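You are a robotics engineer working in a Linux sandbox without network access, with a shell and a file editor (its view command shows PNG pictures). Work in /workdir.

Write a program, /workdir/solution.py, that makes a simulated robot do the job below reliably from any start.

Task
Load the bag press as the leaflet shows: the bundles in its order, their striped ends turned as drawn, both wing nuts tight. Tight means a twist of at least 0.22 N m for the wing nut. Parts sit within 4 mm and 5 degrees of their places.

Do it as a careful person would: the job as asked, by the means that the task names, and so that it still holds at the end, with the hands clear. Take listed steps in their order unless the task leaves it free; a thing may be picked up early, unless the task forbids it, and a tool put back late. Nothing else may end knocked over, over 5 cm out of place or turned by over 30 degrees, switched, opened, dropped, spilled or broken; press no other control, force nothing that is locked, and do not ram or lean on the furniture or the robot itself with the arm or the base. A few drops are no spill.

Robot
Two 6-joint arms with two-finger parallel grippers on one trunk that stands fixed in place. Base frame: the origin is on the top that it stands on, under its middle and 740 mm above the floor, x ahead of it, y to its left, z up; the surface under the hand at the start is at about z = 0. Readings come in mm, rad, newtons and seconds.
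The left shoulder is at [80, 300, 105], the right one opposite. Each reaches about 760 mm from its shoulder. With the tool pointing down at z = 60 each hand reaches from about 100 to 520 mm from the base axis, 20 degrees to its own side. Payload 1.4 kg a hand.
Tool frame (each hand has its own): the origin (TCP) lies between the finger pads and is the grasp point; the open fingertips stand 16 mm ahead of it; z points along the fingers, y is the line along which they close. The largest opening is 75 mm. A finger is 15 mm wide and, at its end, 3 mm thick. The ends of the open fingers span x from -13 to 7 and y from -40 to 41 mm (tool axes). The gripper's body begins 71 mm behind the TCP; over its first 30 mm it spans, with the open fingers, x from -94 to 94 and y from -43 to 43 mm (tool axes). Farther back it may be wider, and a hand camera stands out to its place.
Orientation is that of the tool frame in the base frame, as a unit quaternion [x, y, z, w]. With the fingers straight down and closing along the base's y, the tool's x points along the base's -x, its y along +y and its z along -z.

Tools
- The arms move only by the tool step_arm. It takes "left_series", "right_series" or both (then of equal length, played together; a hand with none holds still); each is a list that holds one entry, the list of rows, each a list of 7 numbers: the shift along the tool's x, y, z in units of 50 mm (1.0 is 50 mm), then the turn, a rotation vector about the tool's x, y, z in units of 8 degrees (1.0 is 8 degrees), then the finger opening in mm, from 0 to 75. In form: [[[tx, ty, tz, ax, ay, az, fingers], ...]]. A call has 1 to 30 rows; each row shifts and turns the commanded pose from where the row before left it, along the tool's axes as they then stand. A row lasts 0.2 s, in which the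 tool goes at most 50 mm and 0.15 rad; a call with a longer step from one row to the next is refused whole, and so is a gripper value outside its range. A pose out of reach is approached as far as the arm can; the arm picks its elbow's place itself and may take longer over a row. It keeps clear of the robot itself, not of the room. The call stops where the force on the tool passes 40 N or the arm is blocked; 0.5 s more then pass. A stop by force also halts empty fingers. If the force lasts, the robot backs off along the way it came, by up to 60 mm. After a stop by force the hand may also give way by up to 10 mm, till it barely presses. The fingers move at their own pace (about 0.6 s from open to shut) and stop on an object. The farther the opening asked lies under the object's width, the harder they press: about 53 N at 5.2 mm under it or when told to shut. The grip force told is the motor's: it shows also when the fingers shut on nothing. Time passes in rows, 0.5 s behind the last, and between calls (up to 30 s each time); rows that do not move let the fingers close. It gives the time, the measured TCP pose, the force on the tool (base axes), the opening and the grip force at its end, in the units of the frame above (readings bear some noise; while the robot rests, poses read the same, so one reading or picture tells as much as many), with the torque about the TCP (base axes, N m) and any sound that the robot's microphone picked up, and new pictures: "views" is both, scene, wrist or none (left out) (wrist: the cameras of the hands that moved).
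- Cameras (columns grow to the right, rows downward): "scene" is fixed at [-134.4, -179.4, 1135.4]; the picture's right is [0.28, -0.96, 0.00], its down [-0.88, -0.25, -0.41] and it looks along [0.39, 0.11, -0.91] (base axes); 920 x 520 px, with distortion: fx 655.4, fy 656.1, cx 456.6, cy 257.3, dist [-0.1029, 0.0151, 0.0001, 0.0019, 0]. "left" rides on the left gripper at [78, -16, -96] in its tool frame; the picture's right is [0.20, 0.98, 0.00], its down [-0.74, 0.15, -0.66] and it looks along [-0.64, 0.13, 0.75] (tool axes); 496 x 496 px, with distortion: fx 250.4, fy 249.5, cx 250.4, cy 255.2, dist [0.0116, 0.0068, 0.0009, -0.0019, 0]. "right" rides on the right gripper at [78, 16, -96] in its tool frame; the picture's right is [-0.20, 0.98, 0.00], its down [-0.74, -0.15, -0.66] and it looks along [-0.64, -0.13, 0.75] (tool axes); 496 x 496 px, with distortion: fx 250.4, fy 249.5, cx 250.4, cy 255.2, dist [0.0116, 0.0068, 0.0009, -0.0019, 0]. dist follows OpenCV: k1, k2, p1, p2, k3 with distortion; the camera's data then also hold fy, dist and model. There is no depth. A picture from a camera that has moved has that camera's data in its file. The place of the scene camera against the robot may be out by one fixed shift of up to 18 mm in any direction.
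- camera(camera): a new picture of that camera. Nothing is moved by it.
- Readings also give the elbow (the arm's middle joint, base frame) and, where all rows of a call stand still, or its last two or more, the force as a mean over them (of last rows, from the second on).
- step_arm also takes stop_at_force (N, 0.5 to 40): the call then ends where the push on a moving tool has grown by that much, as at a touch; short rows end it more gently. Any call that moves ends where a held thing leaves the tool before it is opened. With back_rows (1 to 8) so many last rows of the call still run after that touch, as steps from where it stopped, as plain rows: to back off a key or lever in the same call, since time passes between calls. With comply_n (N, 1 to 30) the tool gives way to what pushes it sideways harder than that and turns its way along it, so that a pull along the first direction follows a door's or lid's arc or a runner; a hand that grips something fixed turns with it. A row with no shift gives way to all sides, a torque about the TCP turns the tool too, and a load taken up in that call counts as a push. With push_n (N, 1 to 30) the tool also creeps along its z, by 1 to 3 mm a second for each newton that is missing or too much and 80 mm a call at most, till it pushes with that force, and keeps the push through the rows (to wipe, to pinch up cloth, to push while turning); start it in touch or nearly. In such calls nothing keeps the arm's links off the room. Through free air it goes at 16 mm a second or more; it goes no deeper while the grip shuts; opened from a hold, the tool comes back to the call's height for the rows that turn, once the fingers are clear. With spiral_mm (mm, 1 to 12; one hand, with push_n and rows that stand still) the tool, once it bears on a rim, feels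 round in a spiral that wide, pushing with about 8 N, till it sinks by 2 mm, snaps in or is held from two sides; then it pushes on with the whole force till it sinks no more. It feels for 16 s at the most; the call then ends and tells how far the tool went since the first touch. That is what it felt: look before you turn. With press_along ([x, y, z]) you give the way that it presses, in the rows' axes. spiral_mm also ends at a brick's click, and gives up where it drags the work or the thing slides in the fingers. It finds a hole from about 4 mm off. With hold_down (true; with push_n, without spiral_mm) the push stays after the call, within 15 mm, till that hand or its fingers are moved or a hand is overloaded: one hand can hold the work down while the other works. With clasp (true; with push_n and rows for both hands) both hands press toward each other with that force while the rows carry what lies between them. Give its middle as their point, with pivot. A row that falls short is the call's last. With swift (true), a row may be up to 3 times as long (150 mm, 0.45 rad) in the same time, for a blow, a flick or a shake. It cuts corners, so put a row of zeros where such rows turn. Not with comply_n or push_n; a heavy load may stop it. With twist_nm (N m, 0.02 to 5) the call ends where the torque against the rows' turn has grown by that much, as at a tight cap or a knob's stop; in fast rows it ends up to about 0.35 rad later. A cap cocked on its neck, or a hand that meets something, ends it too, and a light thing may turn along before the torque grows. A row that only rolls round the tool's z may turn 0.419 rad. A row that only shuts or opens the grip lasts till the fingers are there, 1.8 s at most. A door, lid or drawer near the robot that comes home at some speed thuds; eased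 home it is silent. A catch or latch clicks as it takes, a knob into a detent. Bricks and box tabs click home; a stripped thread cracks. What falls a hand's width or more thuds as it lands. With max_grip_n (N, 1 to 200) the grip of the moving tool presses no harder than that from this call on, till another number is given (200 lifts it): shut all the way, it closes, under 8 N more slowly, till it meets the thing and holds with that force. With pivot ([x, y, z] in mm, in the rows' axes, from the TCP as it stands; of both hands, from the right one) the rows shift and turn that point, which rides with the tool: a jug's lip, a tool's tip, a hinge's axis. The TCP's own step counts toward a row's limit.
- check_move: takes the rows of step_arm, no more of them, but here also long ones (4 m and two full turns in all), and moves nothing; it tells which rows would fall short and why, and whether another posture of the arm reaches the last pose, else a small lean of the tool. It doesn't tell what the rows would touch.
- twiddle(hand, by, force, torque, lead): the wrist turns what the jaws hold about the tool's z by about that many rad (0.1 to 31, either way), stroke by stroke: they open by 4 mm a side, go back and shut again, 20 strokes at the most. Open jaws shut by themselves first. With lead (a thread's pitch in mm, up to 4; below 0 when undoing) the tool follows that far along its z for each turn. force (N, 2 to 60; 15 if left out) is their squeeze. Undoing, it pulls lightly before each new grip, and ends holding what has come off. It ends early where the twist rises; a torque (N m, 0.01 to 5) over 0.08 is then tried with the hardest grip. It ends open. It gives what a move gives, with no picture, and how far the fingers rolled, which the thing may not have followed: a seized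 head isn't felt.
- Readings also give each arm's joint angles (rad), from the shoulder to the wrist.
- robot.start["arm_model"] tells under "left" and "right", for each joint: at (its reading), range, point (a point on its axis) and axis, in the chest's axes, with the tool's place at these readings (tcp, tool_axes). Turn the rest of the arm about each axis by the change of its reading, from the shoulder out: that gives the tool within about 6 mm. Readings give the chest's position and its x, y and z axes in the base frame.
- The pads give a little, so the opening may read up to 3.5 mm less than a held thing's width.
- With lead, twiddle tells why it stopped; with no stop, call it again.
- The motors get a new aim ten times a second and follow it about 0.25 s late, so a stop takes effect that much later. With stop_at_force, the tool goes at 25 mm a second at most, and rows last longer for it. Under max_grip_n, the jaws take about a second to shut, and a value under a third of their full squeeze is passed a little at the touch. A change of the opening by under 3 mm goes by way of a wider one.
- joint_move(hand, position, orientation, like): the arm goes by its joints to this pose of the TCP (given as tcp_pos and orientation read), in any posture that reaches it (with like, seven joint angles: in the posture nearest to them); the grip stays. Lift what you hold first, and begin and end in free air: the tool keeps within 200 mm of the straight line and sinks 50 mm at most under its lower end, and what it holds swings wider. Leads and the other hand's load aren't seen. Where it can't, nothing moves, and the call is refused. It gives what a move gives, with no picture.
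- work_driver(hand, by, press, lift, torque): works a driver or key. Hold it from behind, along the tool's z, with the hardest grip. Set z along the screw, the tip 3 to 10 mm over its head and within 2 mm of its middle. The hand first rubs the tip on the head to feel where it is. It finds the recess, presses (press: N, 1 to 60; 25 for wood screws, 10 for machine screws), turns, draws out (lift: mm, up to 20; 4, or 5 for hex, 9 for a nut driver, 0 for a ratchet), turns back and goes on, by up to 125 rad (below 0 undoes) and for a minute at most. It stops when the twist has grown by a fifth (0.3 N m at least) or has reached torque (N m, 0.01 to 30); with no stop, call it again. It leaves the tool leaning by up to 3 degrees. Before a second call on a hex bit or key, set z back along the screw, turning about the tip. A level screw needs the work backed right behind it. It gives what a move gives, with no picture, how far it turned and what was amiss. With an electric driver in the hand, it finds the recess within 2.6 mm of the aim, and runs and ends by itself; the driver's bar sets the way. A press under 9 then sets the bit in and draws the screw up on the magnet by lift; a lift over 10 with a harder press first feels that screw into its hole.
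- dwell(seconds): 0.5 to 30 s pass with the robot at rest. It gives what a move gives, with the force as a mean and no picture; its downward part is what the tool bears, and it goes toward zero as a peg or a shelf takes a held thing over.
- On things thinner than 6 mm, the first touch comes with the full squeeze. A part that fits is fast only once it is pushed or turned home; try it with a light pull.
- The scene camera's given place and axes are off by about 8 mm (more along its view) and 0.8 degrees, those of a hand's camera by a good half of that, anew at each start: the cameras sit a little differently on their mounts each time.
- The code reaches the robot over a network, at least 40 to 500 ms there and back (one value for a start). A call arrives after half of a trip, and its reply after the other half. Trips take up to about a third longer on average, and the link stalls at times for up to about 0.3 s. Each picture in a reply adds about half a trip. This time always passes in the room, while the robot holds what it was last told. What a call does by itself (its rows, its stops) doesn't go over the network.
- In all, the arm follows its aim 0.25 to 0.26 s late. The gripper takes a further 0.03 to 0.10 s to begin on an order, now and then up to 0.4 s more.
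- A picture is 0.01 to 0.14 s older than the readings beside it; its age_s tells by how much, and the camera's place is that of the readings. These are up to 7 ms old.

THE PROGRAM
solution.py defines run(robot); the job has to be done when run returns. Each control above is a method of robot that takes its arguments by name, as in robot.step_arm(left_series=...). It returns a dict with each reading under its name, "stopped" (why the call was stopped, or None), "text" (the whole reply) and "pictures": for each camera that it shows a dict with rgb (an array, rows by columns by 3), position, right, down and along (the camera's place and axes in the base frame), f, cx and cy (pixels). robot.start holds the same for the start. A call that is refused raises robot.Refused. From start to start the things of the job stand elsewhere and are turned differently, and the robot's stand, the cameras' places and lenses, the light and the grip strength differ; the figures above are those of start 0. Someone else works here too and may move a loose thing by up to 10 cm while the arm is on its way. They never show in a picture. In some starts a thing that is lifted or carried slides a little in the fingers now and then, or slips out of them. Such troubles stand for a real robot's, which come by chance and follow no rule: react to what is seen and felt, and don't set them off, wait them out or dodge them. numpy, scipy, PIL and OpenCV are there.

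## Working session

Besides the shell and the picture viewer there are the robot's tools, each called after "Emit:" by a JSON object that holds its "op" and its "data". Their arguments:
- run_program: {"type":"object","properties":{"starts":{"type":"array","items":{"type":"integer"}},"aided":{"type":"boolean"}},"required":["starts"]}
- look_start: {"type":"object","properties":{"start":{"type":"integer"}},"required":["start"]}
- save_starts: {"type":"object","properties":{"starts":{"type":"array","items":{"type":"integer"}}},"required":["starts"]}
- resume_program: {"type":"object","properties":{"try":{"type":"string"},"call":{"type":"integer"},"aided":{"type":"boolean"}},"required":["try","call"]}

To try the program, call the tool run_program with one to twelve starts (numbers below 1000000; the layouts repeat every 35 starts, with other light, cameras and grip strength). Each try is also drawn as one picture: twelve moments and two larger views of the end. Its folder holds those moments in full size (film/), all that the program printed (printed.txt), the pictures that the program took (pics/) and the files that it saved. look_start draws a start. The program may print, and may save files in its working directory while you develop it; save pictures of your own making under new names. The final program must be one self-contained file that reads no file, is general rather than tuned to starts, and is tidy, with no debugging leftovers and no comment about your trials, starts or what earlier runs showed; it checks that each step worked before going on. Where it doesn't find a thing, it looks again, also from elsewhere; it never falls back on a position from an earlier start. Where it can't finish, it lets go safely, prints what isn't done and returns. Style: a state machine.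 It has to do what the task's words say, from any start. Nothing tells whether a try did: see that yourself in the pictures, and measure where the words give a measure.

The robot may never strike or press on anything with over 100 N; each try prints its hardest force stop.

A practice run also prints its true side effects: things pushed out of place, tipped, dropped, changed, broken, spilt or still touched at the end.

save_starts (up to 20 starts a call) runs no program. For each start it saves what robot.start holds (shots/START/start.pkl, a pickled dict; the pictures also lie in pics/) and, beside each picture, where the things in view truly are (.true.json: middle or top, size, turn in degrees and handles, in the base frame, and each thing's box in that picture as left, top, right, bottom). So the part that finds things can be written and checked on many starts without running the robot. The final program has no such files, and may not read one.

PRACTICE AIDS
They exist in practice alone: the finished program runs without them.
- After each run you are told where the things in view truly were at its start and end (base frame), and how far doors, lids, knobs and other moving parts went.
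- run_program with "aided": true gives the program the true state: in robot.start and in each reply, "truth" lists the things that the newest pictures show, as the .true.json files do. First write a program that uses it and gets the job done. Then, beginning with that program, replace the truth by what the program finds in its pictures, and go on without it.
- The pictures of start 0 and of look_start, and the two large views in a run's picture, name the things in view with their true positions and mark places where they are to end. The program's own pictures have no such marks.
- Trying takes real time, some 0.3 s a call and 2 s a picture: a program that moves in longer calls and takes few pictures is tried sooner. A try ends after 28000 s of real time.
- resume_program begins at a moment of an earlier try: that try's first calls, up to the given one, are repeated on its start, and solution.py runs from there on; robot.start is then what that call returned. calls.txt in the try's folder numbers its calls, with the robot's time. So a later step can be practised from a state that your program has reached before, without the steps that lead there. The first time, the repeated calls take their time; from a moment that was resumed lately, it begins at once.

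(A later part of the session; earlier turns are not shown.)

```bash
cd /workdir && cat src/a_geometry.py src/b_kinematics.py
```

```text
import collections
import contextlib
import copy
import itertools

import cv2
import numpy as np
from scipy.sparse.csgraph import dijkstra
from scipy.spatial import ConvexHull
from scipy.spatial.transform import Rotation

# ------------------------------------------------------------------------------------------
# Geometry.  Lengths are in mm, angles in rad; a pose is a 4 x 4 matrix, or a stack of them.
# ------------------------------------------------------------------------------------------

DEG = np.pi / 180
UP = np.array([0., 0., 1.])


def shift(x=0., y=0., z=0.):
    x, y, z = np.broadcast_arrays(x, y, z)
    T = np.tile(np.eye(4), x.shape + (1, 1))
    T[..., :3, 3] = np.stack([x, y, z], -1)
    return T


def spin(axis, angle):
    """The turn about the x (0), y (1) or z (2) axis."""
    i, j = (axis + 1) % 3, (axis + 2) % 3
    T = np.tile(np.eye(4), np.shape(angle) + (1, 1))
    T[..., i, i] = T[..., j, j] = np.cos(angle)
    T[..., j, i] = np.sin(angle)
    T[..., i, j] = -np.sin(angle)
    return T


def flat(x, y, yaw, z=0.):
    return shift(x, y, z) @ spin(2, yaw)


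def pose(R, p):
    T = np.eye(4)
    T[:3, :3], T[:3, 3] = R, p
    return T


def twist(v):
    """The pose of a shift v[:3] and a rotation vector v[3:]."""
    return pose(cv2.Rodrigues(np.array(v[3:], float))[0], v[:3])


def untwist(T):
    return np.r_[T[:3, 3], Rotation.from_matrix(T[:3, :3]).as_rotvec()]


def inv(T):
    out = np.zeros_like(T)
    out[..., :3, :3] = np.swapaxes(T[..., :3, :3], -1, -2)
    out[..., :3, 3:] = -out[..., :3, :3] @ T[..., :3, 3:]
    out[..., 3, 3] = 1
    return out


def apply(T, points):
    return np.asarray(points, float) @ np.swapaxes(T[..., :3, :3], -1, -2) + (T[:3, 3] if T.ndim == 2 else T[..., None, :3, 3])


def norm(v):
    return np.linalg.norm(v, axis=-1)


def unit(v):
    return v / (norm(v)[..., None] + 1e-12)


def wrap(angle, period=2 * np.pi):
    return (angle + period / 2) % period - period / 2


def yaw_of(T):
    return np.arctan2(T[1, 0], T[0, 0])


def lean_of(T):
    return np.arccos(np.clip(T[2, 2], -1, 1))


def gap(A, B):
    """The distance and the angle between two poses."""
    v = untwist(inv(A) @ B)
    return norm(v[:3]), norm(v[3:])


def between(A, B, step, turn=0.1):
    """Poses along the straight way from A to B, without A."""
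    v = untwist(inv(A) @ B)
    n = int(max(norm(v[:3]) / step, norm(v[3:]) / turn)) + 1
    return np.array([A @ twist(v * k / n) for k in range(1, n + 1)])


def grid(*axes):
    return np.array(list(itertools.product(*axes)), float)


DOWN = spin(1, np.pi)


def aim(point, yaw, tilt=0., roll=0.):
    """The tool at point, facing yaw (away from its camera), its fingers tilted forward from straight down."""
    point = np.asarray(point, float)
    return flat(point[..., 0], point[..., 1], yaw, point[..., 2]) @ spin(1, -tilt) @ spin(0, roll) @ DOWN


from a_geometry import *
# ------------------------------------------------------------------------------------------
# The arms' kinematics, and a model of how the true hand and its camera differ from the readings.
# Joints: base yaw, shoulder, elbow, wrist pitch, wrist side, roll.
# ------------------------------------------------------------------------------------------

SIDES = ('left', 'right')
FOOT = {'left': flat(60., 300., 0.), 'right': flat(60., -300., 0.)}
CAMERA = {'left': twist([78.2, -16.3, -96.4, -0.5991, -0.4886, 1.3024]),
          'right': twist([78.3, 16.0, -95.6, -0.5146, -0.6307, 1.6906])}
SHOULDER, UPPER_ARM, FOREARM, WRIST, HAND, CRANK, ELBOW_BEND = (20., 105.), 264., 252.2, 74., 166.3, 44., 0.24
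JOINT_LOW = np.array([-2.58, -1.535, 0.45, -1.535, -1.535, -2.059])
JOINT_HIGH = np.array([2.58, 2.059, 3.054, 1.535, 1.535, 2.059])


def links(q):
    """The frames of shoulder, elbow, wrist, wrist side joint and tool, from the arm's foot."""
    q = np.moveaxis(q, -1, 0)
    shoulder = spin(2, q[0]) @ shift(SHOULDER[0], 0, SHOULDER[1]) @ spin(1, q[1])
    elbow = shoulder @ shift(z=UPPER_ARM) @ spin(1, q[2] - ELBOW_BEND)
    wrist = elbow @ shift(z=FOREARM) @ spin(1, q[3] + ELBOW_BEND)
    side = wrist @ shift(z=WRIST) @ spin(0, q[4])
    return shoulder, elbow, wrist, side, side @ spin(2, q[5]) @ shift(CRANK, 0, HAND)


def joints_for(T):
    """The joints that put the tool at T, from the arm's foot; NaN where T is out of reach."""
    W = (T @ [-CRANK, 0, -HAND, 1])[..., :3]
    yaw = np.arctan2(W[..., 1], W[..., 0])
    L = spin(2, -yaw) @ T
    pitch = np.arctan2(L[..., 0, 2], L[..., 2, 2]) % (2 * np.pi)
    side = -np.arcsin(np.clip(L[..., 1, 2], -1, 1))
    M = spin(0, -side) @ spin(1, -pitch) @ L
    r = norm(W[..., :2]) - SHOULDER[0] - WRIST * np.sin(pitch)
    h = W[..., 2] - SHOULDER[1] - WRIST * np.cos(pitch)
    c = (r * r + h * h - UPPER_ARM ** 2 - FOREARM ** 2) / (2 * UPPER_ARM * FOREARM)
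    elbow = np.arccos(np.where(abs(c) <= 1, c, np.nan))
    shoulder = np.arctan2(r, h) - np.arctan2(FOREARM * np.sin(elbow), UPPER_ARM + FOREARM * np.cos(elbow))
    elbow = elbow + ELBOW_BEND
    return np.stack([yaw, shoulder, elbow, pitch - shoulder - elbow, side, np.arctan2(M[..., 1, 0], M[..., 0, 0])], -1)


def slack(q):
    """How far the joints are from their nearest limit; negative beyond it or out of reach."""
    return np.nan_to_num(np.minimum(q - JOINT_LOW, JOINT_HIGH - q).min(-1), nan=-1.)


def sweep(change):
    """About how far a change of the joints moves the hand and what it holds."""
    return norm(change * [450, 450, 400, 280, 220, 150])


def weight_on_joints(q):
    """The arm's own weight as a torque on each joint, scaled to about one."""
    upper, fore, hand = q[..., 1], q[..., 1] + q[..., 2] - ELBOW_BEND, q[..., 1:4].sum(-1)
    wrist = np.sin(hand) * np.cos(q[..., 4])
    elbow = 2.3 * np.sin(fore) + 0.9 * wrist
    return np.stack([0 * hand, (3 * np.sin(upper) + elbow) / 5, elbow / 3, wrist, -np.cos(hand) * np.sin(q[..., 4]), 0 * hand], -1)


class ArmModel:
    """Errors of one arm: its foot's place, its joints' zeros, their sag under weight, its camera's mount,
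    and a small rest that holds only near the present posture."""
    SPREAD = np.r_[0, 2, 4, 0.01, 0.02, 0, [0.05] * 6, 0, [0.015] * 4, 0, [0.8] * 3, [0.006] * 3, [0.4] * 3, [0.0015] * 3]

    def __init__(self, side, errors):
        self.side, self.errors = side, errors
        self.foot = FOOT[side] @ twist(errors[:6])
        self.mount = twist(errors[18:24]) @ CAMERA[side]
        self.rest = twist(errors[24:])

    def bend(self, q):
        return self.errors[6:12] + self.errors[12:18] * weight_on_joints(q)

    def frames(self, q):
        *frames, tool = (self.foot @ T for T in links(q + self.bend(q)))
        return frames + [tool @ self.rest]

    def tool(self, q):
        return self.frames(q)[-1]

    def camera(self, q):
        return self.tool(q) @ self.mount

    def joints(self, T):
        q = true = joints_for(inv(self.foot) @ T @ inv(self.rest))
        for _ in range(2):
            q = true - self.bend(q)
        return q

    def upward(self, q, height):
        """Postures that lift the tool from q by height: straight up while the arm can, then by leaning back at the shoulder."""
        tool, heights = self.tool(q), np.linspace(0, height, int(height / 8) + 2)
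        postures = np.vstack([q, self.joints(shift(z=heights[1:]) @ tool)])
        last = np.argmin(np.r_[slack(postures[1:]) > 0.04, False])
        reach = norm(tool[:2, 3] - self.foot[:2, 3]) - SHOULDER[0]
        postures[last:] = postures[last] - np.outer(heights[last:] - heights[last], [0, 1 / max(reach, 150), 0, 0, 0, 0])
        return postures[1:]


def read_joints(reply, side):
    j, sign = reply[side + '_joint angles'], -1 if side == 'left' else 1
    q = np.array([sign * j[0], j[1], j[3], j[4], sign * (j[5] - np.pi / 2), sign * j[6]])
    fine = joints_for(inv(FOOT[side]) @ pose(links(q)[-1][:3, :3], reply[side + '_tcp_pos']))
    return fine if abs(fine - q).max() < 0.01 else q
```

```bash
cd /workdir && cat src/c_shapes.py
```

```text
from b_kinematics import *
# ------------------------------------------------------------------------------------------
# Shapes, for finding things in pictures and for keeping clear of them.
# A part's frame lies in the middle of its underside, with x along its length.
# ------------------------------------------------------------------------------------------


class Solid:
    """A convex body: its face planes, and points along its edges with the two faces that meet there."""

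    def __init__(self, corners, step=10., tones=0):
        hull = ConvexHull(corners)
        self.tones, self.corners, self.area = tones, hull.points[hull.vertices], hull.area
        self.planes = np.unique(hull.equations.round(5), axis=0)
        self.middle = (hull.min_bound + hull.max_bound) / 2
        self.radius = norm(self.corners - self.middle).max()
        rows = []
        for i, k in itertools.product(range(len(hull.simplices)), range(3)):
            j = hull.neighbors[i, k]
            a, b = hull.points[np.delete(hull.simplices[i], k)]
            one, other = hull.equations[[i, j], :3]
            if i < j and one @ other < 0.9999 and norm(b - a) > 0.5:
                n = max(round(norm(b - a) / step), 1)
                along = (b - a) / n * np.sign(np.cross(one, other) @ (b - a))
                rows += [[a + (b - a) * (m + 0.5) / n, along, one, other] for m in range(n)]
        self.edge, self.along, self.face_a, self.face_b = np.swapaxes(rows, 0, 1)
        self.points = np.vstack([self.corners, self.edge])

    def distance(self, points):
        return (self.planes[:, :3] @ points.reshape(-1, 3).T + self.planes[:, 3:]).max(0).reshape(points.shape[:-1])

    def outline(self, eye):
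        """Points and directions of the edges that bound the body as seen from eye."""
        a, b = (((eye - self.edge) * face).sum(1) > 0 for face in (self.face_a, self.face_b))
        return self.edge[a != b], (self.along * np.where(a, 1, -1)[:, None])[a != b]

    def hides(self, eye, points, margin=-0.3):
        """Which points lie behind or inside the body, grown by margin."""
        outside = self.planes[:, :3] @ eye + self.planes[:, 3] - margin
        rate = (points - eye) @ self.planes[:, :3].T
        at = -outside / np.where(abs(rate) < 1e-9, 1e-9, rate)
        return np.where(rate < 0, at, 0).max(1).clip(0) < np.where(rate >= 0, at, 1).min(1).clip(max=1)


def box(x, y, z, step=10., tones=0):
    return Solid(grid(x, y, z), step, tones)


def prism(outline, z, step=10., tones=0):
    return Solid([[*p, h] for p in outline for h in z], step, tones)


def circle(radius, x=0., n=24):
    a = np.arange(n) * 2 * np.pi / n
    return np.c_[x + radius * np.cos(a), radius * np.sin(a)]


def pair(half):
    return -half, half


ROD_X, ROD_TOP, ROD_RADIUS, PRESS_TOP = 115., 176., 5., 30.
NUT_START, NUT_HOME, LEAD = 172., 163., 1.5
HEIGHT = {'bundle': 20., 'board': 9., 'beam': 18., 'sleeve': 30., 'washer': 8., 'nut': 26.}
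WIDTH = {'bundle': 52., 'board': 54., 'beam': 54., 'sleeve': 22., 'washer': 34., 'nut': 21.}
LENGTH = {'bundle': 180., 'board': 270., 'beam': 280., 'sleeve': 22., 'washer': 34., 'nut': 54.}
LONG, ROUND = ('bundle', 'board', 'beam'), ('sleeve', 'washer')

BULK = {kind: [box(pair(LENGTH[kind] / 2), pair(WIDTH[kind] / 2), (0, HEIGHT[kind]))] for kind in HEIGHT}
BULK.update({kind: [prism(circle(WIDTH[kind] / 2 + 0.5, n=8), (0, HEIGHT[kind]))] for kind in ROUND})
BULK['press'] = [box(pair(145), pair(45), (0, PRESS_TOP)), box(pair(165), pair(12), (0, 6))]
BULK['press'] += [prism(circle(ROD_RADIUS + 0.5, x, 6), (PRESS_TOP, ROD_TOP)) for x in pair(ROD_X)]
BULK['ream'] = [box(pair(150), pair(100), (0, 30), 20)]
BULK['leaflet'] = [Solid([[x, y, z] for y in pair(211) for x, z in ((-1, 0), (195, 0), (147, 267), (160, 267))], 20)]

TRUNK = [(np.eye(4), solid) for solid in (
    prism(circle(52, n=12), (0, 50), 20), prism(circle(36, n=8), (50, 105), 20),
    Solid([[*p, z] for x, z in ((0, 105), (-100, 700)) for p in circle(22, x, 6)], 20))]
TRUNK += [(FOOT[side], solid) for side in SIDES
          for solid in (box(pair(46), pair(110), (-10, 32), 20), prism(circle(46, n=8), (0, 140), 20))]
LINK_BULK = [box(pair(36), pair(42), (-35, 300), 30), box((-75, 36), pair(38), (-35, 285), 30),
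             box((-106, 36), pair(33), (-10, 106), 20)]


def hand_bulk(side):
    y = CAMERA[side][1, 3]
    lens = apply(pose(CAMERA[side][:3, :3], [85, y, -110]), grid(*[pair(12.5)] * 3))
    stalk = np.vstack([[x, u, z] + grid([0], pair(5), pair(5)) for x, u, z in ((-14, 0, -123), (80, y, -112))])
    return [box((-96, 7), pair(48), (-84, -58)), box((-100, -70), pair(15), (-108, -84)),
            prism(circle(33, -CRANK, 6), (-200, -84), 20), Solid(lens), Solid(stalk)]


def mirrored(corners):
    """A left finger's body and its mirror image, each with the way that it slides to open."""
    return [(sign, Solid(np.array(corners) * [1, sign, 1])) for sign in (1, -1)]


FINGER_EDGE = np.array([(7, 13.3, -25), (7, 7.4, -10.5), (7, 2.7, 16), (7, 0, 16), (-5.2, 0, 16), (-29, 0, -15)])
HAND_BULK = {side: hand_bulk(side) for side in SIDES}
FINGER_BULK = mirrored([(7, 0, 16), (-6, 0, 16), (7, 3.5, 16), (-6, 3.5, 16), (7, 0, -42), (-95, 0, -42), (7, 22, -42), (-95, 14, -42)])
FINGER_BULK += mirrored([(x, y, z) for x, y in ((7, 0), (7, 35), (-95, 0), (-95, 27)) for z in (-66, -39)])


def body_of(side, frames, opening):
    """The poses and solids of an arm's links, hand and fingers."""
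    tool = frames[-1]
    return (list(zip(frames, LINK_BULK)) + [(tool, solid) for solid in HAND_BULK[side]]
            + [(tool @ shift(y=sign * opening / 2), solid) for sign, solid in FINGER_BULK])


def separation(T, solid, U, other, limit):
    """The gaps between a solid at the poses T and another at U, where they are under limit."""
    M = inv(U) @ T
    gaps = np.full(len(M), float(limit))
    near = other.distance(apply(M, solid.middle[None])[:, 0]) < solid.radius + limit
    if near.any():
        near[near] = solid.distance(apply(inv(M[near]), other.middle[None])[:, 0]) < other.radius + limit
    if near.any():
        gaps[near] = np.minimum(other.distance(apply(M[near], solid.points)).min(1),
                                solid.distance(apply(inv(M[near]), other.points)).min(1)).clip(max=limit)
    return gaps


TONES = {'table': [(-.18, -.13, 100), (-.2, -.14, 72)], 'grey': [(.02, -.02, 180), (0., -.01, 105)],
         'black': [(-.01, -.02, 65), (-.07, -.05, 50), (-.17, -.14, 36), (0., -.05, 25)], 'pine': [(.21, -.37, 145), (.2, -.44, 110)],
         'oak': [(.32, -.3, 90), (.22, -.3, 48), (.36, -.4, 70)], 'orange': [(.58, -.77, 115), (.48, -.62, 130)],
         'purple': [(.35, .6, 105), (.22, .36, 130)], 'pink': [(.44, .15, 145), (.3, .1, 165)],
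         'brass': [(.15, -.6, 90), (.02, -.55, 55), (.12, -.9, 60), (.2, -.75, 130)]}
TONE = {name: 1 << k for k, name in enumerate([*TONES, 'darker', 'shiny', 'known'])}
COLOURS = ('orange', 'purple', 'pink')
WOOD, PLAIN = TONE['pine'] | TONE['oak'], TONE['grey'] | TONE['black']


def on_leaflet(places):
    """Points of the leaning sheet, from how far they lie to the right of its middle and up from its lower edge."""
    return np.asarray(places) @ [[0, -1, 0], [np.cos(60 * DEG), 0, np.sin(60 * DEG)]]


def looks(kind, colour):
    """The solids that make up a thing's picture.  Those without tones only hide what is behind them."""
    def hole(radius, x=0., z=HEIGHT.get(kind)):
        return prism(circle(radius, x, 16), (z - 0.02, z), tones=TONE['darker'])

    if kind == 'bundle':
        flap = [(x, y) for x, half in ((-17.5, 26), (-74, 26), (-90, 10)) for y in pair(half)]
        return [box(pair(17.5), pair(26), (0, 20), 6, TONE[colour]), box((65, 77), pair(25.5), (19.98, 20), 6, TONE[colour]),
                box((17.5, 90), pair(26), (0, 20), 6, PLAIN), prism(flap, (0, 20), 6, PLAIN)]
    if kind in ('board', 'beam'):
        return [Solid(BULK[kind][0].corners, 6, TONE['pine' if kind == 'board' else 'oak']), hole(6, ROD_X), hole(6, -ROD_X)]
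    if kind == 'sleeve':
        return [prism(circle(11), (0, 30), 3, TONE['black'] | TONE['darker'])]
    if kind == 'washer':
        return [prism(circle(16.9), (7.98, 8), 3, PLAIN | TONE['shiny']), hole(5.5), prism(circle(16.9, n=12), (0, 8))]
    if kind == 'nut':
        wing = [(9, 2), (19.3, 5.5), (24, 10.8), (26.8, 15.5), (25.4, 22.8), (23, 25.3), (16.2, 25), (9, 11.8)]
        return [prism(circle(10.5), (0, 13.8), 3, TONE['brass']), hole(5.2, z=13.8)] + [
            Solid([(sign * x, y, z) for x, z in wing for y in pair(2.3)], 3, TONE['brass']) for sign in (1, -1)]
    if kind == 'press':
        base = [grid(pair(145 - bevel), pair(45 - bevel), [z]) for bevel, z in ((2, 0), (0, 2), (0, 27), (3, PRESS_TOP))]
        return [Solid(np.vstack(base), 8, TONE['oak'])] + [
            Solid([[*p, z] for less, z in ((0, PRESS_TOP), (0, ROD_TOP - 1), (1, ROD_TOP)) for p in circle(ROD_RADIUS - less, x)], 6, PLAIN)
            for x in pair(ROD_X)]
    if kind == 'leaflet':
        base = [(-197, 216), (-185, 229), (-109, 216), (-109, 208), (-118, 196), (-197, 210)]
        layers = (base, 0.1, WOOD), (grid((112, 192), (35, 60)), 0.1, WOOD), (grid(pair(211), (0, 303)), 2, TONE['grey'])
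        return [Solid(np.vstack([on_leaflet(outline) + [x, 0, 0] for x in (0, depth)]), 12, tones) for outline, depth, tones in layers]
    return [box(x, pair(100), (0, 30), 15, tones) for x, tones in ((pair(20), WOOD), ((20, 150), PLAIN), ((-150, -20), PLAIN))]


class Thing:
    """Something on the table.  Its pose is None while it is not known where it is; its last place on the table is still avoided."""

    def __init__(self, kind, colour=None):
        self.kind, self.colour, self.looks = kind, colour, looks(kind, colour)
        self.pose = self.last_pose = self.hand = self.hold = None
        self.fitted, self.round, self.long = kind == 'press', kind in ROUND, kind in LONG
        self.edge_noise = 3. if kind in ('leaflet', 'ream') else 0.6

    def __str__(self):
        return f'{self.colour} {self.kind}' if self.colour else self.kind

    def lose(self):
        if self.pose is not None:
            self.last_pose = None if self.pose[2, 3] > 10 else self.pose
        self.pose = self.hand = None

    def outline(self, eye):
        """Points, directions and tones of the edges that show from eye."""
        pieces = []
        for solid in (solid for solid in self.looks if solid.tones):
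            points, along = solid.outline(eye)
            shown = np.ones(len(points), bool)
            for twin in (twin for twin in self.looks if twin is not solid and twin.tones == solid.tones):
                shown &= ~twin.hides(eye, 2 * points - eye)
            pieces.append((points[shown], along[shown], np.full(shown.sum(), solid.tones)))
        return [np.concatenate(column) for column in zip(*pieces)]

    def bulk(self):
        place = self.last_pose if self.pose is None else self.pose
        return [] if place is None else [(place, solid) for solid in BULK[self.kind]]
```

```bash
cd /workdir && cat src/e_world.py
```

```text
from d_pictures import *
# ------------------------------------------------------------------------------------------
# The world: one estimate of the arms' errors, the scene camera's place and the things' poses,
# improved by each picture as in a Kalman filter.
# ------------------------------------------------------------------------------------------

BLOCK = {'left': slice(0, 30), 'right': slice(30, 60), 'scene': slice(60, 66)}
ERRORS = np.r_[ArmModel.SPREAD, ArmModel.SPREAD, 14, 14, 18, [0.014] * 3]
ON_TABLE = np.array([100, 100, 0.03, 0.0002, 0.0002, 0.25])
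SLIDE, PINCH = np.array([1, 0.1, 1, 0.002, 0.006, 0.002]), shift(z=10)


def climb(score, start, spread, rounds, tries=300):
    """A random search from start for the best score; spread is a matrix that scales the steps."""
    rng = np.random.default_rng(0)
    for k in range(rounds):
        samples = np.vstack([start, start + 0.6 ** k * rng.normal(size=(tries, len(spread))) @ spread])
        start = samples[score(samples).argmax()]
    return start


class Sighting:
    """How a thing showed: the length of outline in view, in pixels, the share of it that was found,
    and the share where the table showed instead."""

    def __init__(self, length=0., found=0., bare=0.):
        self.length, self.found, self.bare = length, found, bare
        self.confirmed = bool(length > 20 and found > 0.5 and bare < 0.12)
        self.refuted = bool(length > 20 and bare > 0.2)
        self.likely = bool(length > 20 and found > 0.3 and not self.refuted)


class World:
    def __init__(self):
        self.press, self.leaflet, self.parts = Thing('press'), Thing('leaflet'), [Thing('bundle', colour) for colour in COLOURS]
        self.parts += [Thing(kind) for kind in ('board', 'board', 'beam', 'nut', 'nut', 'washer', 'washer', 'sleeve', 'sleeve')]
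        self.things = [self.press] + self.parts[:6] + [self.leaflet, Thing('ream')] + self.parts[6:]
        self.block = {thing: slice(66 + 6 * k, 72 + 6 * k) for k, thing in enumerate(self.things)}
        self.errors, self.joints = np.zeros(66), {}
        self.cov = np.diag(np.r_[ERRORS, np.zeros(6 * len(self.things))] ** 2)

    def doubt(self, thing, spread, frame=np.eye(4)):
        """Allow that the thing has shifted and turned by about spread, along its own axes or those of a frame on it."""
        block, R = self.block[thing], frame[:3, :3]
        moves = np.block([[R, np.cross(frame[:3, 3], R.T).T], [0 * R, R]]) * spread
        moves[5] *= not thing.round
        self.cov[block, block] += moves @ moves.T

    def place(self, thing, where, spread, hand=None):
        """Take the thing to be at where, give or take spread; with hand, it rides along with that hand."""
        thing.pose, thing.hand = where, hand
        thing.hold = inv(where) @ self.model(hand).tool(self.joints[hand]) if hand else None
        self.cov[self.block[thing]] = self.cov[:, self.block[thing]] = 0
        self.doubt(thing, spread)

    def pinch(self, part, hand):
        """The fingers have shut on the part.  A small one they have drawn to their middle."""
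        tool = self.model(hand).tool(self.joints[hand])
        if part.long:
            self.place(part, part.pose, [1.5, 1.5, 0.8, 0.01, 0.015, 0.02], hand)
        else:
            aside = (part.pose[:3, 3] - tool[:3, 3]) @ tool[:3, 1] * tool[:3, 1]
            self.place(part, shift(*-aside) @ part.pose, [0.5, 0.5, 0.4, 0.002, 0.002, 0.1], hand)

    def turn_round(self, thing):
        """Describe a thing that looks the same from both ends from its other end."""
        change = np.zeros(len(self.cov))
        change[self.block[thing]][5] = np.pi
        self.accept(change, self.cov)

    def model(self, side, change=np.zeros(66)):
        return ArmModel(side, (self.errors + change[:66])[BLOCK[side]])

    def follow(self, joints):
        """Take note of the arms' postures."""
        for side, q in joints.items():
            rest, kept = slice(BLOCK[side].stop - 6, BLOCK[side].stop), np.exp(-sweep(q - self.joints.get(side, q)) / 120)
            self.errors[rest] *= kept
            self.cov[rest] *= kept
            self.cov[:, rest] *= kept
            self.cov[rest, rest] += np.diag(ERRORS[rest] ** 2) * (1 - kept ** 2)
            self.joints[side] = q
        for thing in self.things:
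            if thing.hand:
                thing.pose = self.model(thing.hand).tool(self.joints[thing.hand]) @ inv(thing.hold)

    def find_mount(self, shots):
        """Learn where a hand's camera sits from where the open fingers show in its pictures."""
        shot, side = shots[0], shots[0].camera
        corners = FINGER_EDGE + [0, shot.opening[side] / 2, 0]
        edges = np.concatenate([np.linspace(corners[:-1], corners[1:], 13) * [1, sign, 1] for sign in (1, -1)], 1)

        def pixels(points, shifts):
            return shot.project(apply(inv(shift(*shifts.T) @ CAMERA[side]), points.reshape(-1, 3)))

        def score(shifts):
            at = pixels(edges[1::2], shifts)
            return sum(np.sqrt(norm(each.colour(at + k * normals) - each.colour(at - k * normals))).clip(max=7).sum(1)
                       for each in shots for k in (1, 3))

        normals = unit(pixels(edges[2::2], np.zeros(3)) - pixels(edges[1::2], np.zeros(3)))[:, ::-1] * [-1, 1]
        rough = climb(score, np.zeros(3), 5 * np.eye(3), 4, 1000)
        self.errors[BLOCK[side]][18:21] = climb(score, rough, np.diag([0.8, 0.8, 3]) @ CAMERA[side][:3, :3].T, 6)

    def camera(self, shot, change=np.zeros(66)):
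        if shot.camera == 'scene':
            return shot.given @ twist((self.errors + change[:66])[BLOCK['scene']])
        return self.model(shot.camera, change).camera(shot.joints[shot.camera])

    def in_view(self, shot, things, change):
        """The things' poses in the camera's frame, were the estimate changed by change."""
        places = [self.model(thing.hand, change).tool(shot.joints[thing.hand]) @ inv(thing.hold) if thing.hand else thing.pose
                  for thing in things]
        return inv(self.camera(shot, change)) @ np.array([T @ twist(change[self.block[thing]]) for thing, T in zip(things, places)])

    def slopes(self, shot, things, change):
        """How each pose of in_view twists with each element of change."""
        slopes = np.zeros((len(things), 6, len(change)))
        back = inv(self.in_view(shot, things, change))
        for name in {shot.camera} | {thing.hand for thing in things if thing.hand}:
            for k in range(66)[BLOCK[name]]:
                D = back @ self.in_view(shot, things, change + 1e-5 * (np.arange(len(change)) == k)) * 1e5
                slopes[..., k] = D[:, [0, 1, 2, 2, 0, 1], [3, 3, 3, 1, 2, 0]]
        for slope, thing in zip(slopes, things):
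            slope[:, self.block[thing]] = np.kron(np.eye(2), twist(change[self.block[thing]])[:3, :3].T)
        return slopes

    def hidden(self, shot, points, change=None):
        """Which points, in the camera's frame, lie behind the robot or behind a thing."""
        known = [thing for thing in self.things if thing.pose is not None]
        change = np.zeros(len(self.cov)) if change is None else change
        robot = TRUNK + [item for side in SIDES for item in
                         body_of(side, self.model(side, change).frames(shot.joints[side]), shot.opening[side])]
        back = inv(self.camera(shot, change))
        screens = [(back @ T, solid, 0.012) for T, solid in robot]
        screens += [(M, solid, 0.) for thing, M in zip(known, self.in_view(shot, known, change) if known else []) for solid in thing.looks]
        hidden, rays = ~shot.shows(points), unit(points)
        for M, solid, blur in screens:
            middle, back = apply(M, solid.middle), inv(M)
            margin = blur * norm(middle) - 0.3
            near = ~hidden & (norm(np.cross(rays, middle)) < solid.radius + margin)
            if near.any() and solid.distance(back[:3, 3]) > 12:
                hidden[near] = solid.hides(back[:3, 3], apply(back, points[near]), margin)
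        return hidden

    def outlines(self, shot, things, change):
        """The edge points of things that should show: owner, point, direction and tones of each."""
        poses = self.in_view(shot, things, change)
        pieces = [thing.outline(eye) for thing, eye in zip(things, inv(poses)[:, :3, 3])]
        owner = np.repeat(range(len(things)), [len(points) for points, _, _ in pieces])
        points, along, tones = map(np.concatenate, zip(*pieces))
        shown = ~self.hidden(shot, apply(poses[owner], points[:, None])[:, 0], change)
        return owner[shown], points[shown], along[shown], tones[shown]

    def fit(self, shot, things, within=np.inf):
        """The change that brings the things' outlines onto the picture's edges, what is then left of the doubt,
        and how each thing showed."""
        n = len(self.cov)
        change, narrowing = np.zeros(n), 1.
        for turn in range(7):
            if turn in (0, 1) and (turn == 0 or far):
                owner, points, along, tones = self.outlines(shot, things, change)
                if len(owner) < 5:
                    return np.zeros(n), self.cov, [Sighting()] * len(things)
                slopes = self.slopes(shot, things, change)[owner]
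            poses = self.in_view(shot, things, change)[owner]
            nudged = apply(poses, points[:, None] + 0.01 * np.vstack([np.zeros(3), np.eye(3)]))
            pixels = shot.project(nudged)
            pixels, flow = pixels[:, 0], 100 * (pixels[:, 1:] - pixels[:, :1])
            tangents = np.einsum('nk,nkj->nj', along, flow)
            normals = unit(tangents)[:, ::-1] * [-1, 1]
            pulls = np.einsum('nkj,nj->nk', flow, normals)
            J = np.einsum('nk,nkj->nj', np.c_[pulls, np.cross(points, pulls)], slopes)
            doubt = np.sqrt(((J @ self.cov) * J).sum(1).clip(0, within ** 2))
            if turn == 0:
                far = np.median(doubt) > 10
                if far:
                    change, narrowing = self.search(shot, pixels, flow, points, normals, tones, slopes), 0.4
                    continue
            reach = np.clip(1.5 * doubt, 1.5, 14) * narrowing + 0.8
            offsets = shot.find_edges(pixels, normals, tones, reach)
            weight = np.minimum(norm(tangents) / 6, 1) * np.isfinite(offsets)
            weight /= np.array([thing.edge_noise for thing in things])[owner] ** 2 * (1 + np.bincount(owner, weight)[owner] / 40)
            wanted = np.nan_to_num(offsets) + J @ change
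            misfit = np.nan_to_num(offsets)
            for scale in (reach, reach / 2, reach / 2):
                weighted = J.T * (weight / (1 + (misfit / scale) ** 2))
                cov = np.linalg.solve(np.eye(n) + self.cov @ weighted @ J, self.cov)
                change = cov @ weighted @ wanted
                misfit = wanted - J @ change
            narrowing *= 0.5
            if reach.max() < 1.6:
                break
        length = norm(tangents).clip(max=12) * (tones != TONE['darker'])
        found = np.isfinite(offsets) & (abs(misfit) < 1 + 0.4 * norm(pulls))
        bare = shot.tone(pixels - 2 * normals) == TONE['table']
        sums = [np.bincount(owner, length * share, len(things)) for share in (1, found, bare & ~found)]
        return change, (cov + cov.T) / 2, [Sighting(total, a / (total + 1e-9), b / (total + 1e-9)) for total, a, b in zip(*sums)]

    def search(self, shot, pixels, flow, points, normals, tones, slopes):
        """A rough change that lays the outlines on the right tones, however far off they are."""
        few = np.flatnonzero(tones != TONE['darker'])[::len(tones) // 300 + 1]
        moves = np.einsum('nkj,nki->inj', np.concatenate([flow, np.cross(points[:, :, None], flow, axis=1)], 1)[few], slopes[few])

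        def score(changes):
            at = pixels[few] + np.tensordot(changes, moves, 1)
            inner, outer = (shot.tone(at + k * normals[few]) for k in (-4, 4))
            return ((inner & tones[few] > 0) * (1. + (outer == TONE['table'])) - (inner == TONE['table'])).sum(1)

        variances, axes = np.linalg.eigh(self.cov)
        return climb(score, np.zeros(len(self.cov)), (axes * np.sqrt(variances.clip(0))).T, 6, 1500)

    def accept(self, change, cov):
        turn = np.eye(len(cov))
        for thing, block in self.block.items():
            step = twist(change[block])
            turn[block, block] = np.kron(np.eye(2), step[:3, :3].T)
            if thing.hand:
                thing.hold = inv(step) @ thing.hold
            elif thing.pose is not None:
                thing.pose = thing.pose @ step
        self.errors, self.cov = self.errors + change[:66], turn @ cov @ turn.T
        self.follow(self.joints)

    def see(self, shot, things=None):
        """Learn from a picture.  Returns how each thing showed; those that it refutes teach nothing."""
        self.follow(shot.joints)
        things = [thing for thing in things or self.things if thing.pose is not None]
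        sightings = dict.fromkeys(self.things, Sighting())
        while things:
            change, cov, results = self.fit(shot, things)
            sightings.update(zip(things, results))
            if not any(result.refuted for result in results):
                self.accept(change, cov)
                break
            things = [thing for thing in things if not sightings[thing].refuted]
        return sightings

    def find_in_fingers(self, shot, part):
        """Take a held part to have slid or swung between the fingers, if the picture fits that clearly better.
        Returns whether the picture shows the part at all."""
        self.doubt(part, 0.3 * SLIDE, part.hold @ PINCH)
        hold, cov, (unmoved,) = part.hold, self.cov, self.fit(shot, [part])[2]
        best = unmoved.likely * (unmoved.found + (0.1 if part.long else 0.25)), hold, np.zeros(len(cov)), cov
        for swing in np.arange(-16, 17, 2 if part.long else 8) * DEG:
            part.hold, self.cov = hold @ PINCH @ spin(1, swing) @ inv(PINCH), cov.copy()
            self.doubt(part, SLIDE * [3, 1, 2, 1, 3 if part.long else 12, 1], part.hold @ PINCH)
            change, narrowed, (sighting,) = self.fit(shot, [part], within=8.)
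            if sighting.confirmed and sighting.found > best[0]:
                best = sighting.found, part.hold, change, narrowed
        part.hold = best[1]
        self.accept(*best[2:])
        return best[0] > 0

    def blanked(self, shot):
        """The picture with the things whose places are known marked as such in its tones."""
        shot, known = copy.copy(shot), [thing for thing in self.things if thing.pose is not None]
        shot.tones = shot.tones.copy()
        for thing in known:
            for solid in thing.looks:
                points = apply(inv(self.camera(shot)) @ thing.pose, solid.points)
                if (ahead := points[:, 2] > 15).any():
                    cv2.fillConvexPoly(shot.tones, cv2.convexHull(np.int32(shot.project(points[ahead]).round())), TONE['known'])
        return shot

    def guesses(self, shot, thing, z):
        """Poses at the height z where the picture's tones look like the thing, each with its merit."""
        rng, shot = np.random.default_rng(0), shot if z else self.blanked(shot)
        camera, solids = shift(z=-z) @ self.camera(shot), [solid for solid in thing.looks if solid.tones & ~TONE['darker']]
        back, eye, each = inv(camera), camera[:3, 3], 48 // len(solids)
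        _, blobs, stats, _ = cv2.connectedComponentsWithStats(np.uint8(shot.tones.T & solids[0].tones > 0))
        sizes = stats[blobs, cv2.CC_STAT_AREA]
        pixels = np.argwhere((blobs > 0) & (sizes > 20) & (rng.random(sizes.shape) < 400 / sizes))
        if len(pixels) < 8:
            return []
        rays = shot.rays(pixels) @ camera[:3, :3].T
        rays = rays / -rays[:, 2:].clip(max=-0.01)
        rays = rays[~self.hidden(shot, apply(back, eye + rays * (eye[2] - solids[0].middle[2])))]
        if len(rays) < 8:
            return []
        inner = np.vstack([solid.middle + rng.uniform(0.55, 0.95, (each, 1)) * (np.resize(rng.permutation(solid.edge), (each, 3)) - solid.middle)
                           for solid in solids])
        tones, rim = np.repeat([solid.tones for solid in solids], each), BULK[thing.kind][0]
        telling, area = np.where(tones & PLAIN, 0.25, 1.), np.repeat([solid.area for solid in solids], each)
        outer = rng.permutation(rim.edge + 7 * unit((rim.face_a + rim.face_b) * [1, 1, 0]))[:32]

        def score(places):
            poses = back @ flat(*places.T)
            inside, around = (shot.tone(shot.project(apply(poses, points))) for points in (inner, outer))
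            shown = np.maximum((inside != TONE['known']) @ telling, (0.8 if thing.long else 0.55) * telling.sum())
            return ((inside & tones > 0) @ telling / shown * (1 + 0.7 * np.isin(around, (TONE['table'], TONE['known'])).mean(1))
                    - 1.5 * (inside == TONE['table']) @ area / area.sum() - 0.3 * (around & solids[0].tones > 0).mean(1))

        rays, yaws = rng.choice(rays, 12000), rng.uniform(-np.pi, np.pi, 12000)
        within = apply(spin(2, yaws), rng.choice(inner[:each], (len(yaws), 1)))[:, 0]
        places = np.c_[(eye + rays * (eye[2] - within[:, 2:]) - within)[:, :2], yaws]
        places = places[(norm(places[:, :2] - [300, 0]) < 750) & (places[:, 0] > 0)]
        places, best = places[np.argsort(-score(places))], []
        spread = np.diag([rim.radius / 12 + 2] * 2 + [15 / (rim.radius + 30)])
        while len(places) and len(best) < 5:
            ends = np.array([climb(score, places[0] + [0, 0, turn], spread, 4, 200) for turn in (0, np.pi)])
            best.append(ends[score(ends).argmax()])
            places = places[norm(places[:, :2] - places[0, :2]) > rim.radius / 4 + 15]
        merits = score(np.array(best)) if best else []
        return [(merit, flat(*place, z)) for merit, place in zip(merits, best) if merit > (1.45 if tones[0] & PLAIN else 0.8)]

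    def find(self, shots, thing, z=0.):
        """Look for a thing whose place is not known, on the table or at the height z.  Returns whether the pictures show it."""
        guesses = [(merit, place, shot) for shot in shots for merit, place in self.guesses(shot, thing, z)]
        for _, place, shot in sorted(guesses, key=lambda guess: -guess[0])[:8]:
            if any(solid.distance(apply(inv(T) @ place, thing.looks[0].middle)) < 3
                   for rest in self.things if rest.pose is not None for T, solid in rest.bulk()):
                continue
            self.follow(shot.joints)
            self.place(thing, place, ON_TABLE)
            change, cov, (sighting,) = self.fit(shot, [thing], within=3.)
            if sighting.confirmed:
                self.accept(change, cov)
                votes = [self.see(another, [thing])[thing] for another in shots if another is not shot]
                if sum(vote.refuted - vote.confirmed for vote in votes) < 1:
                    return True
            thing.pose = None
        return False
```

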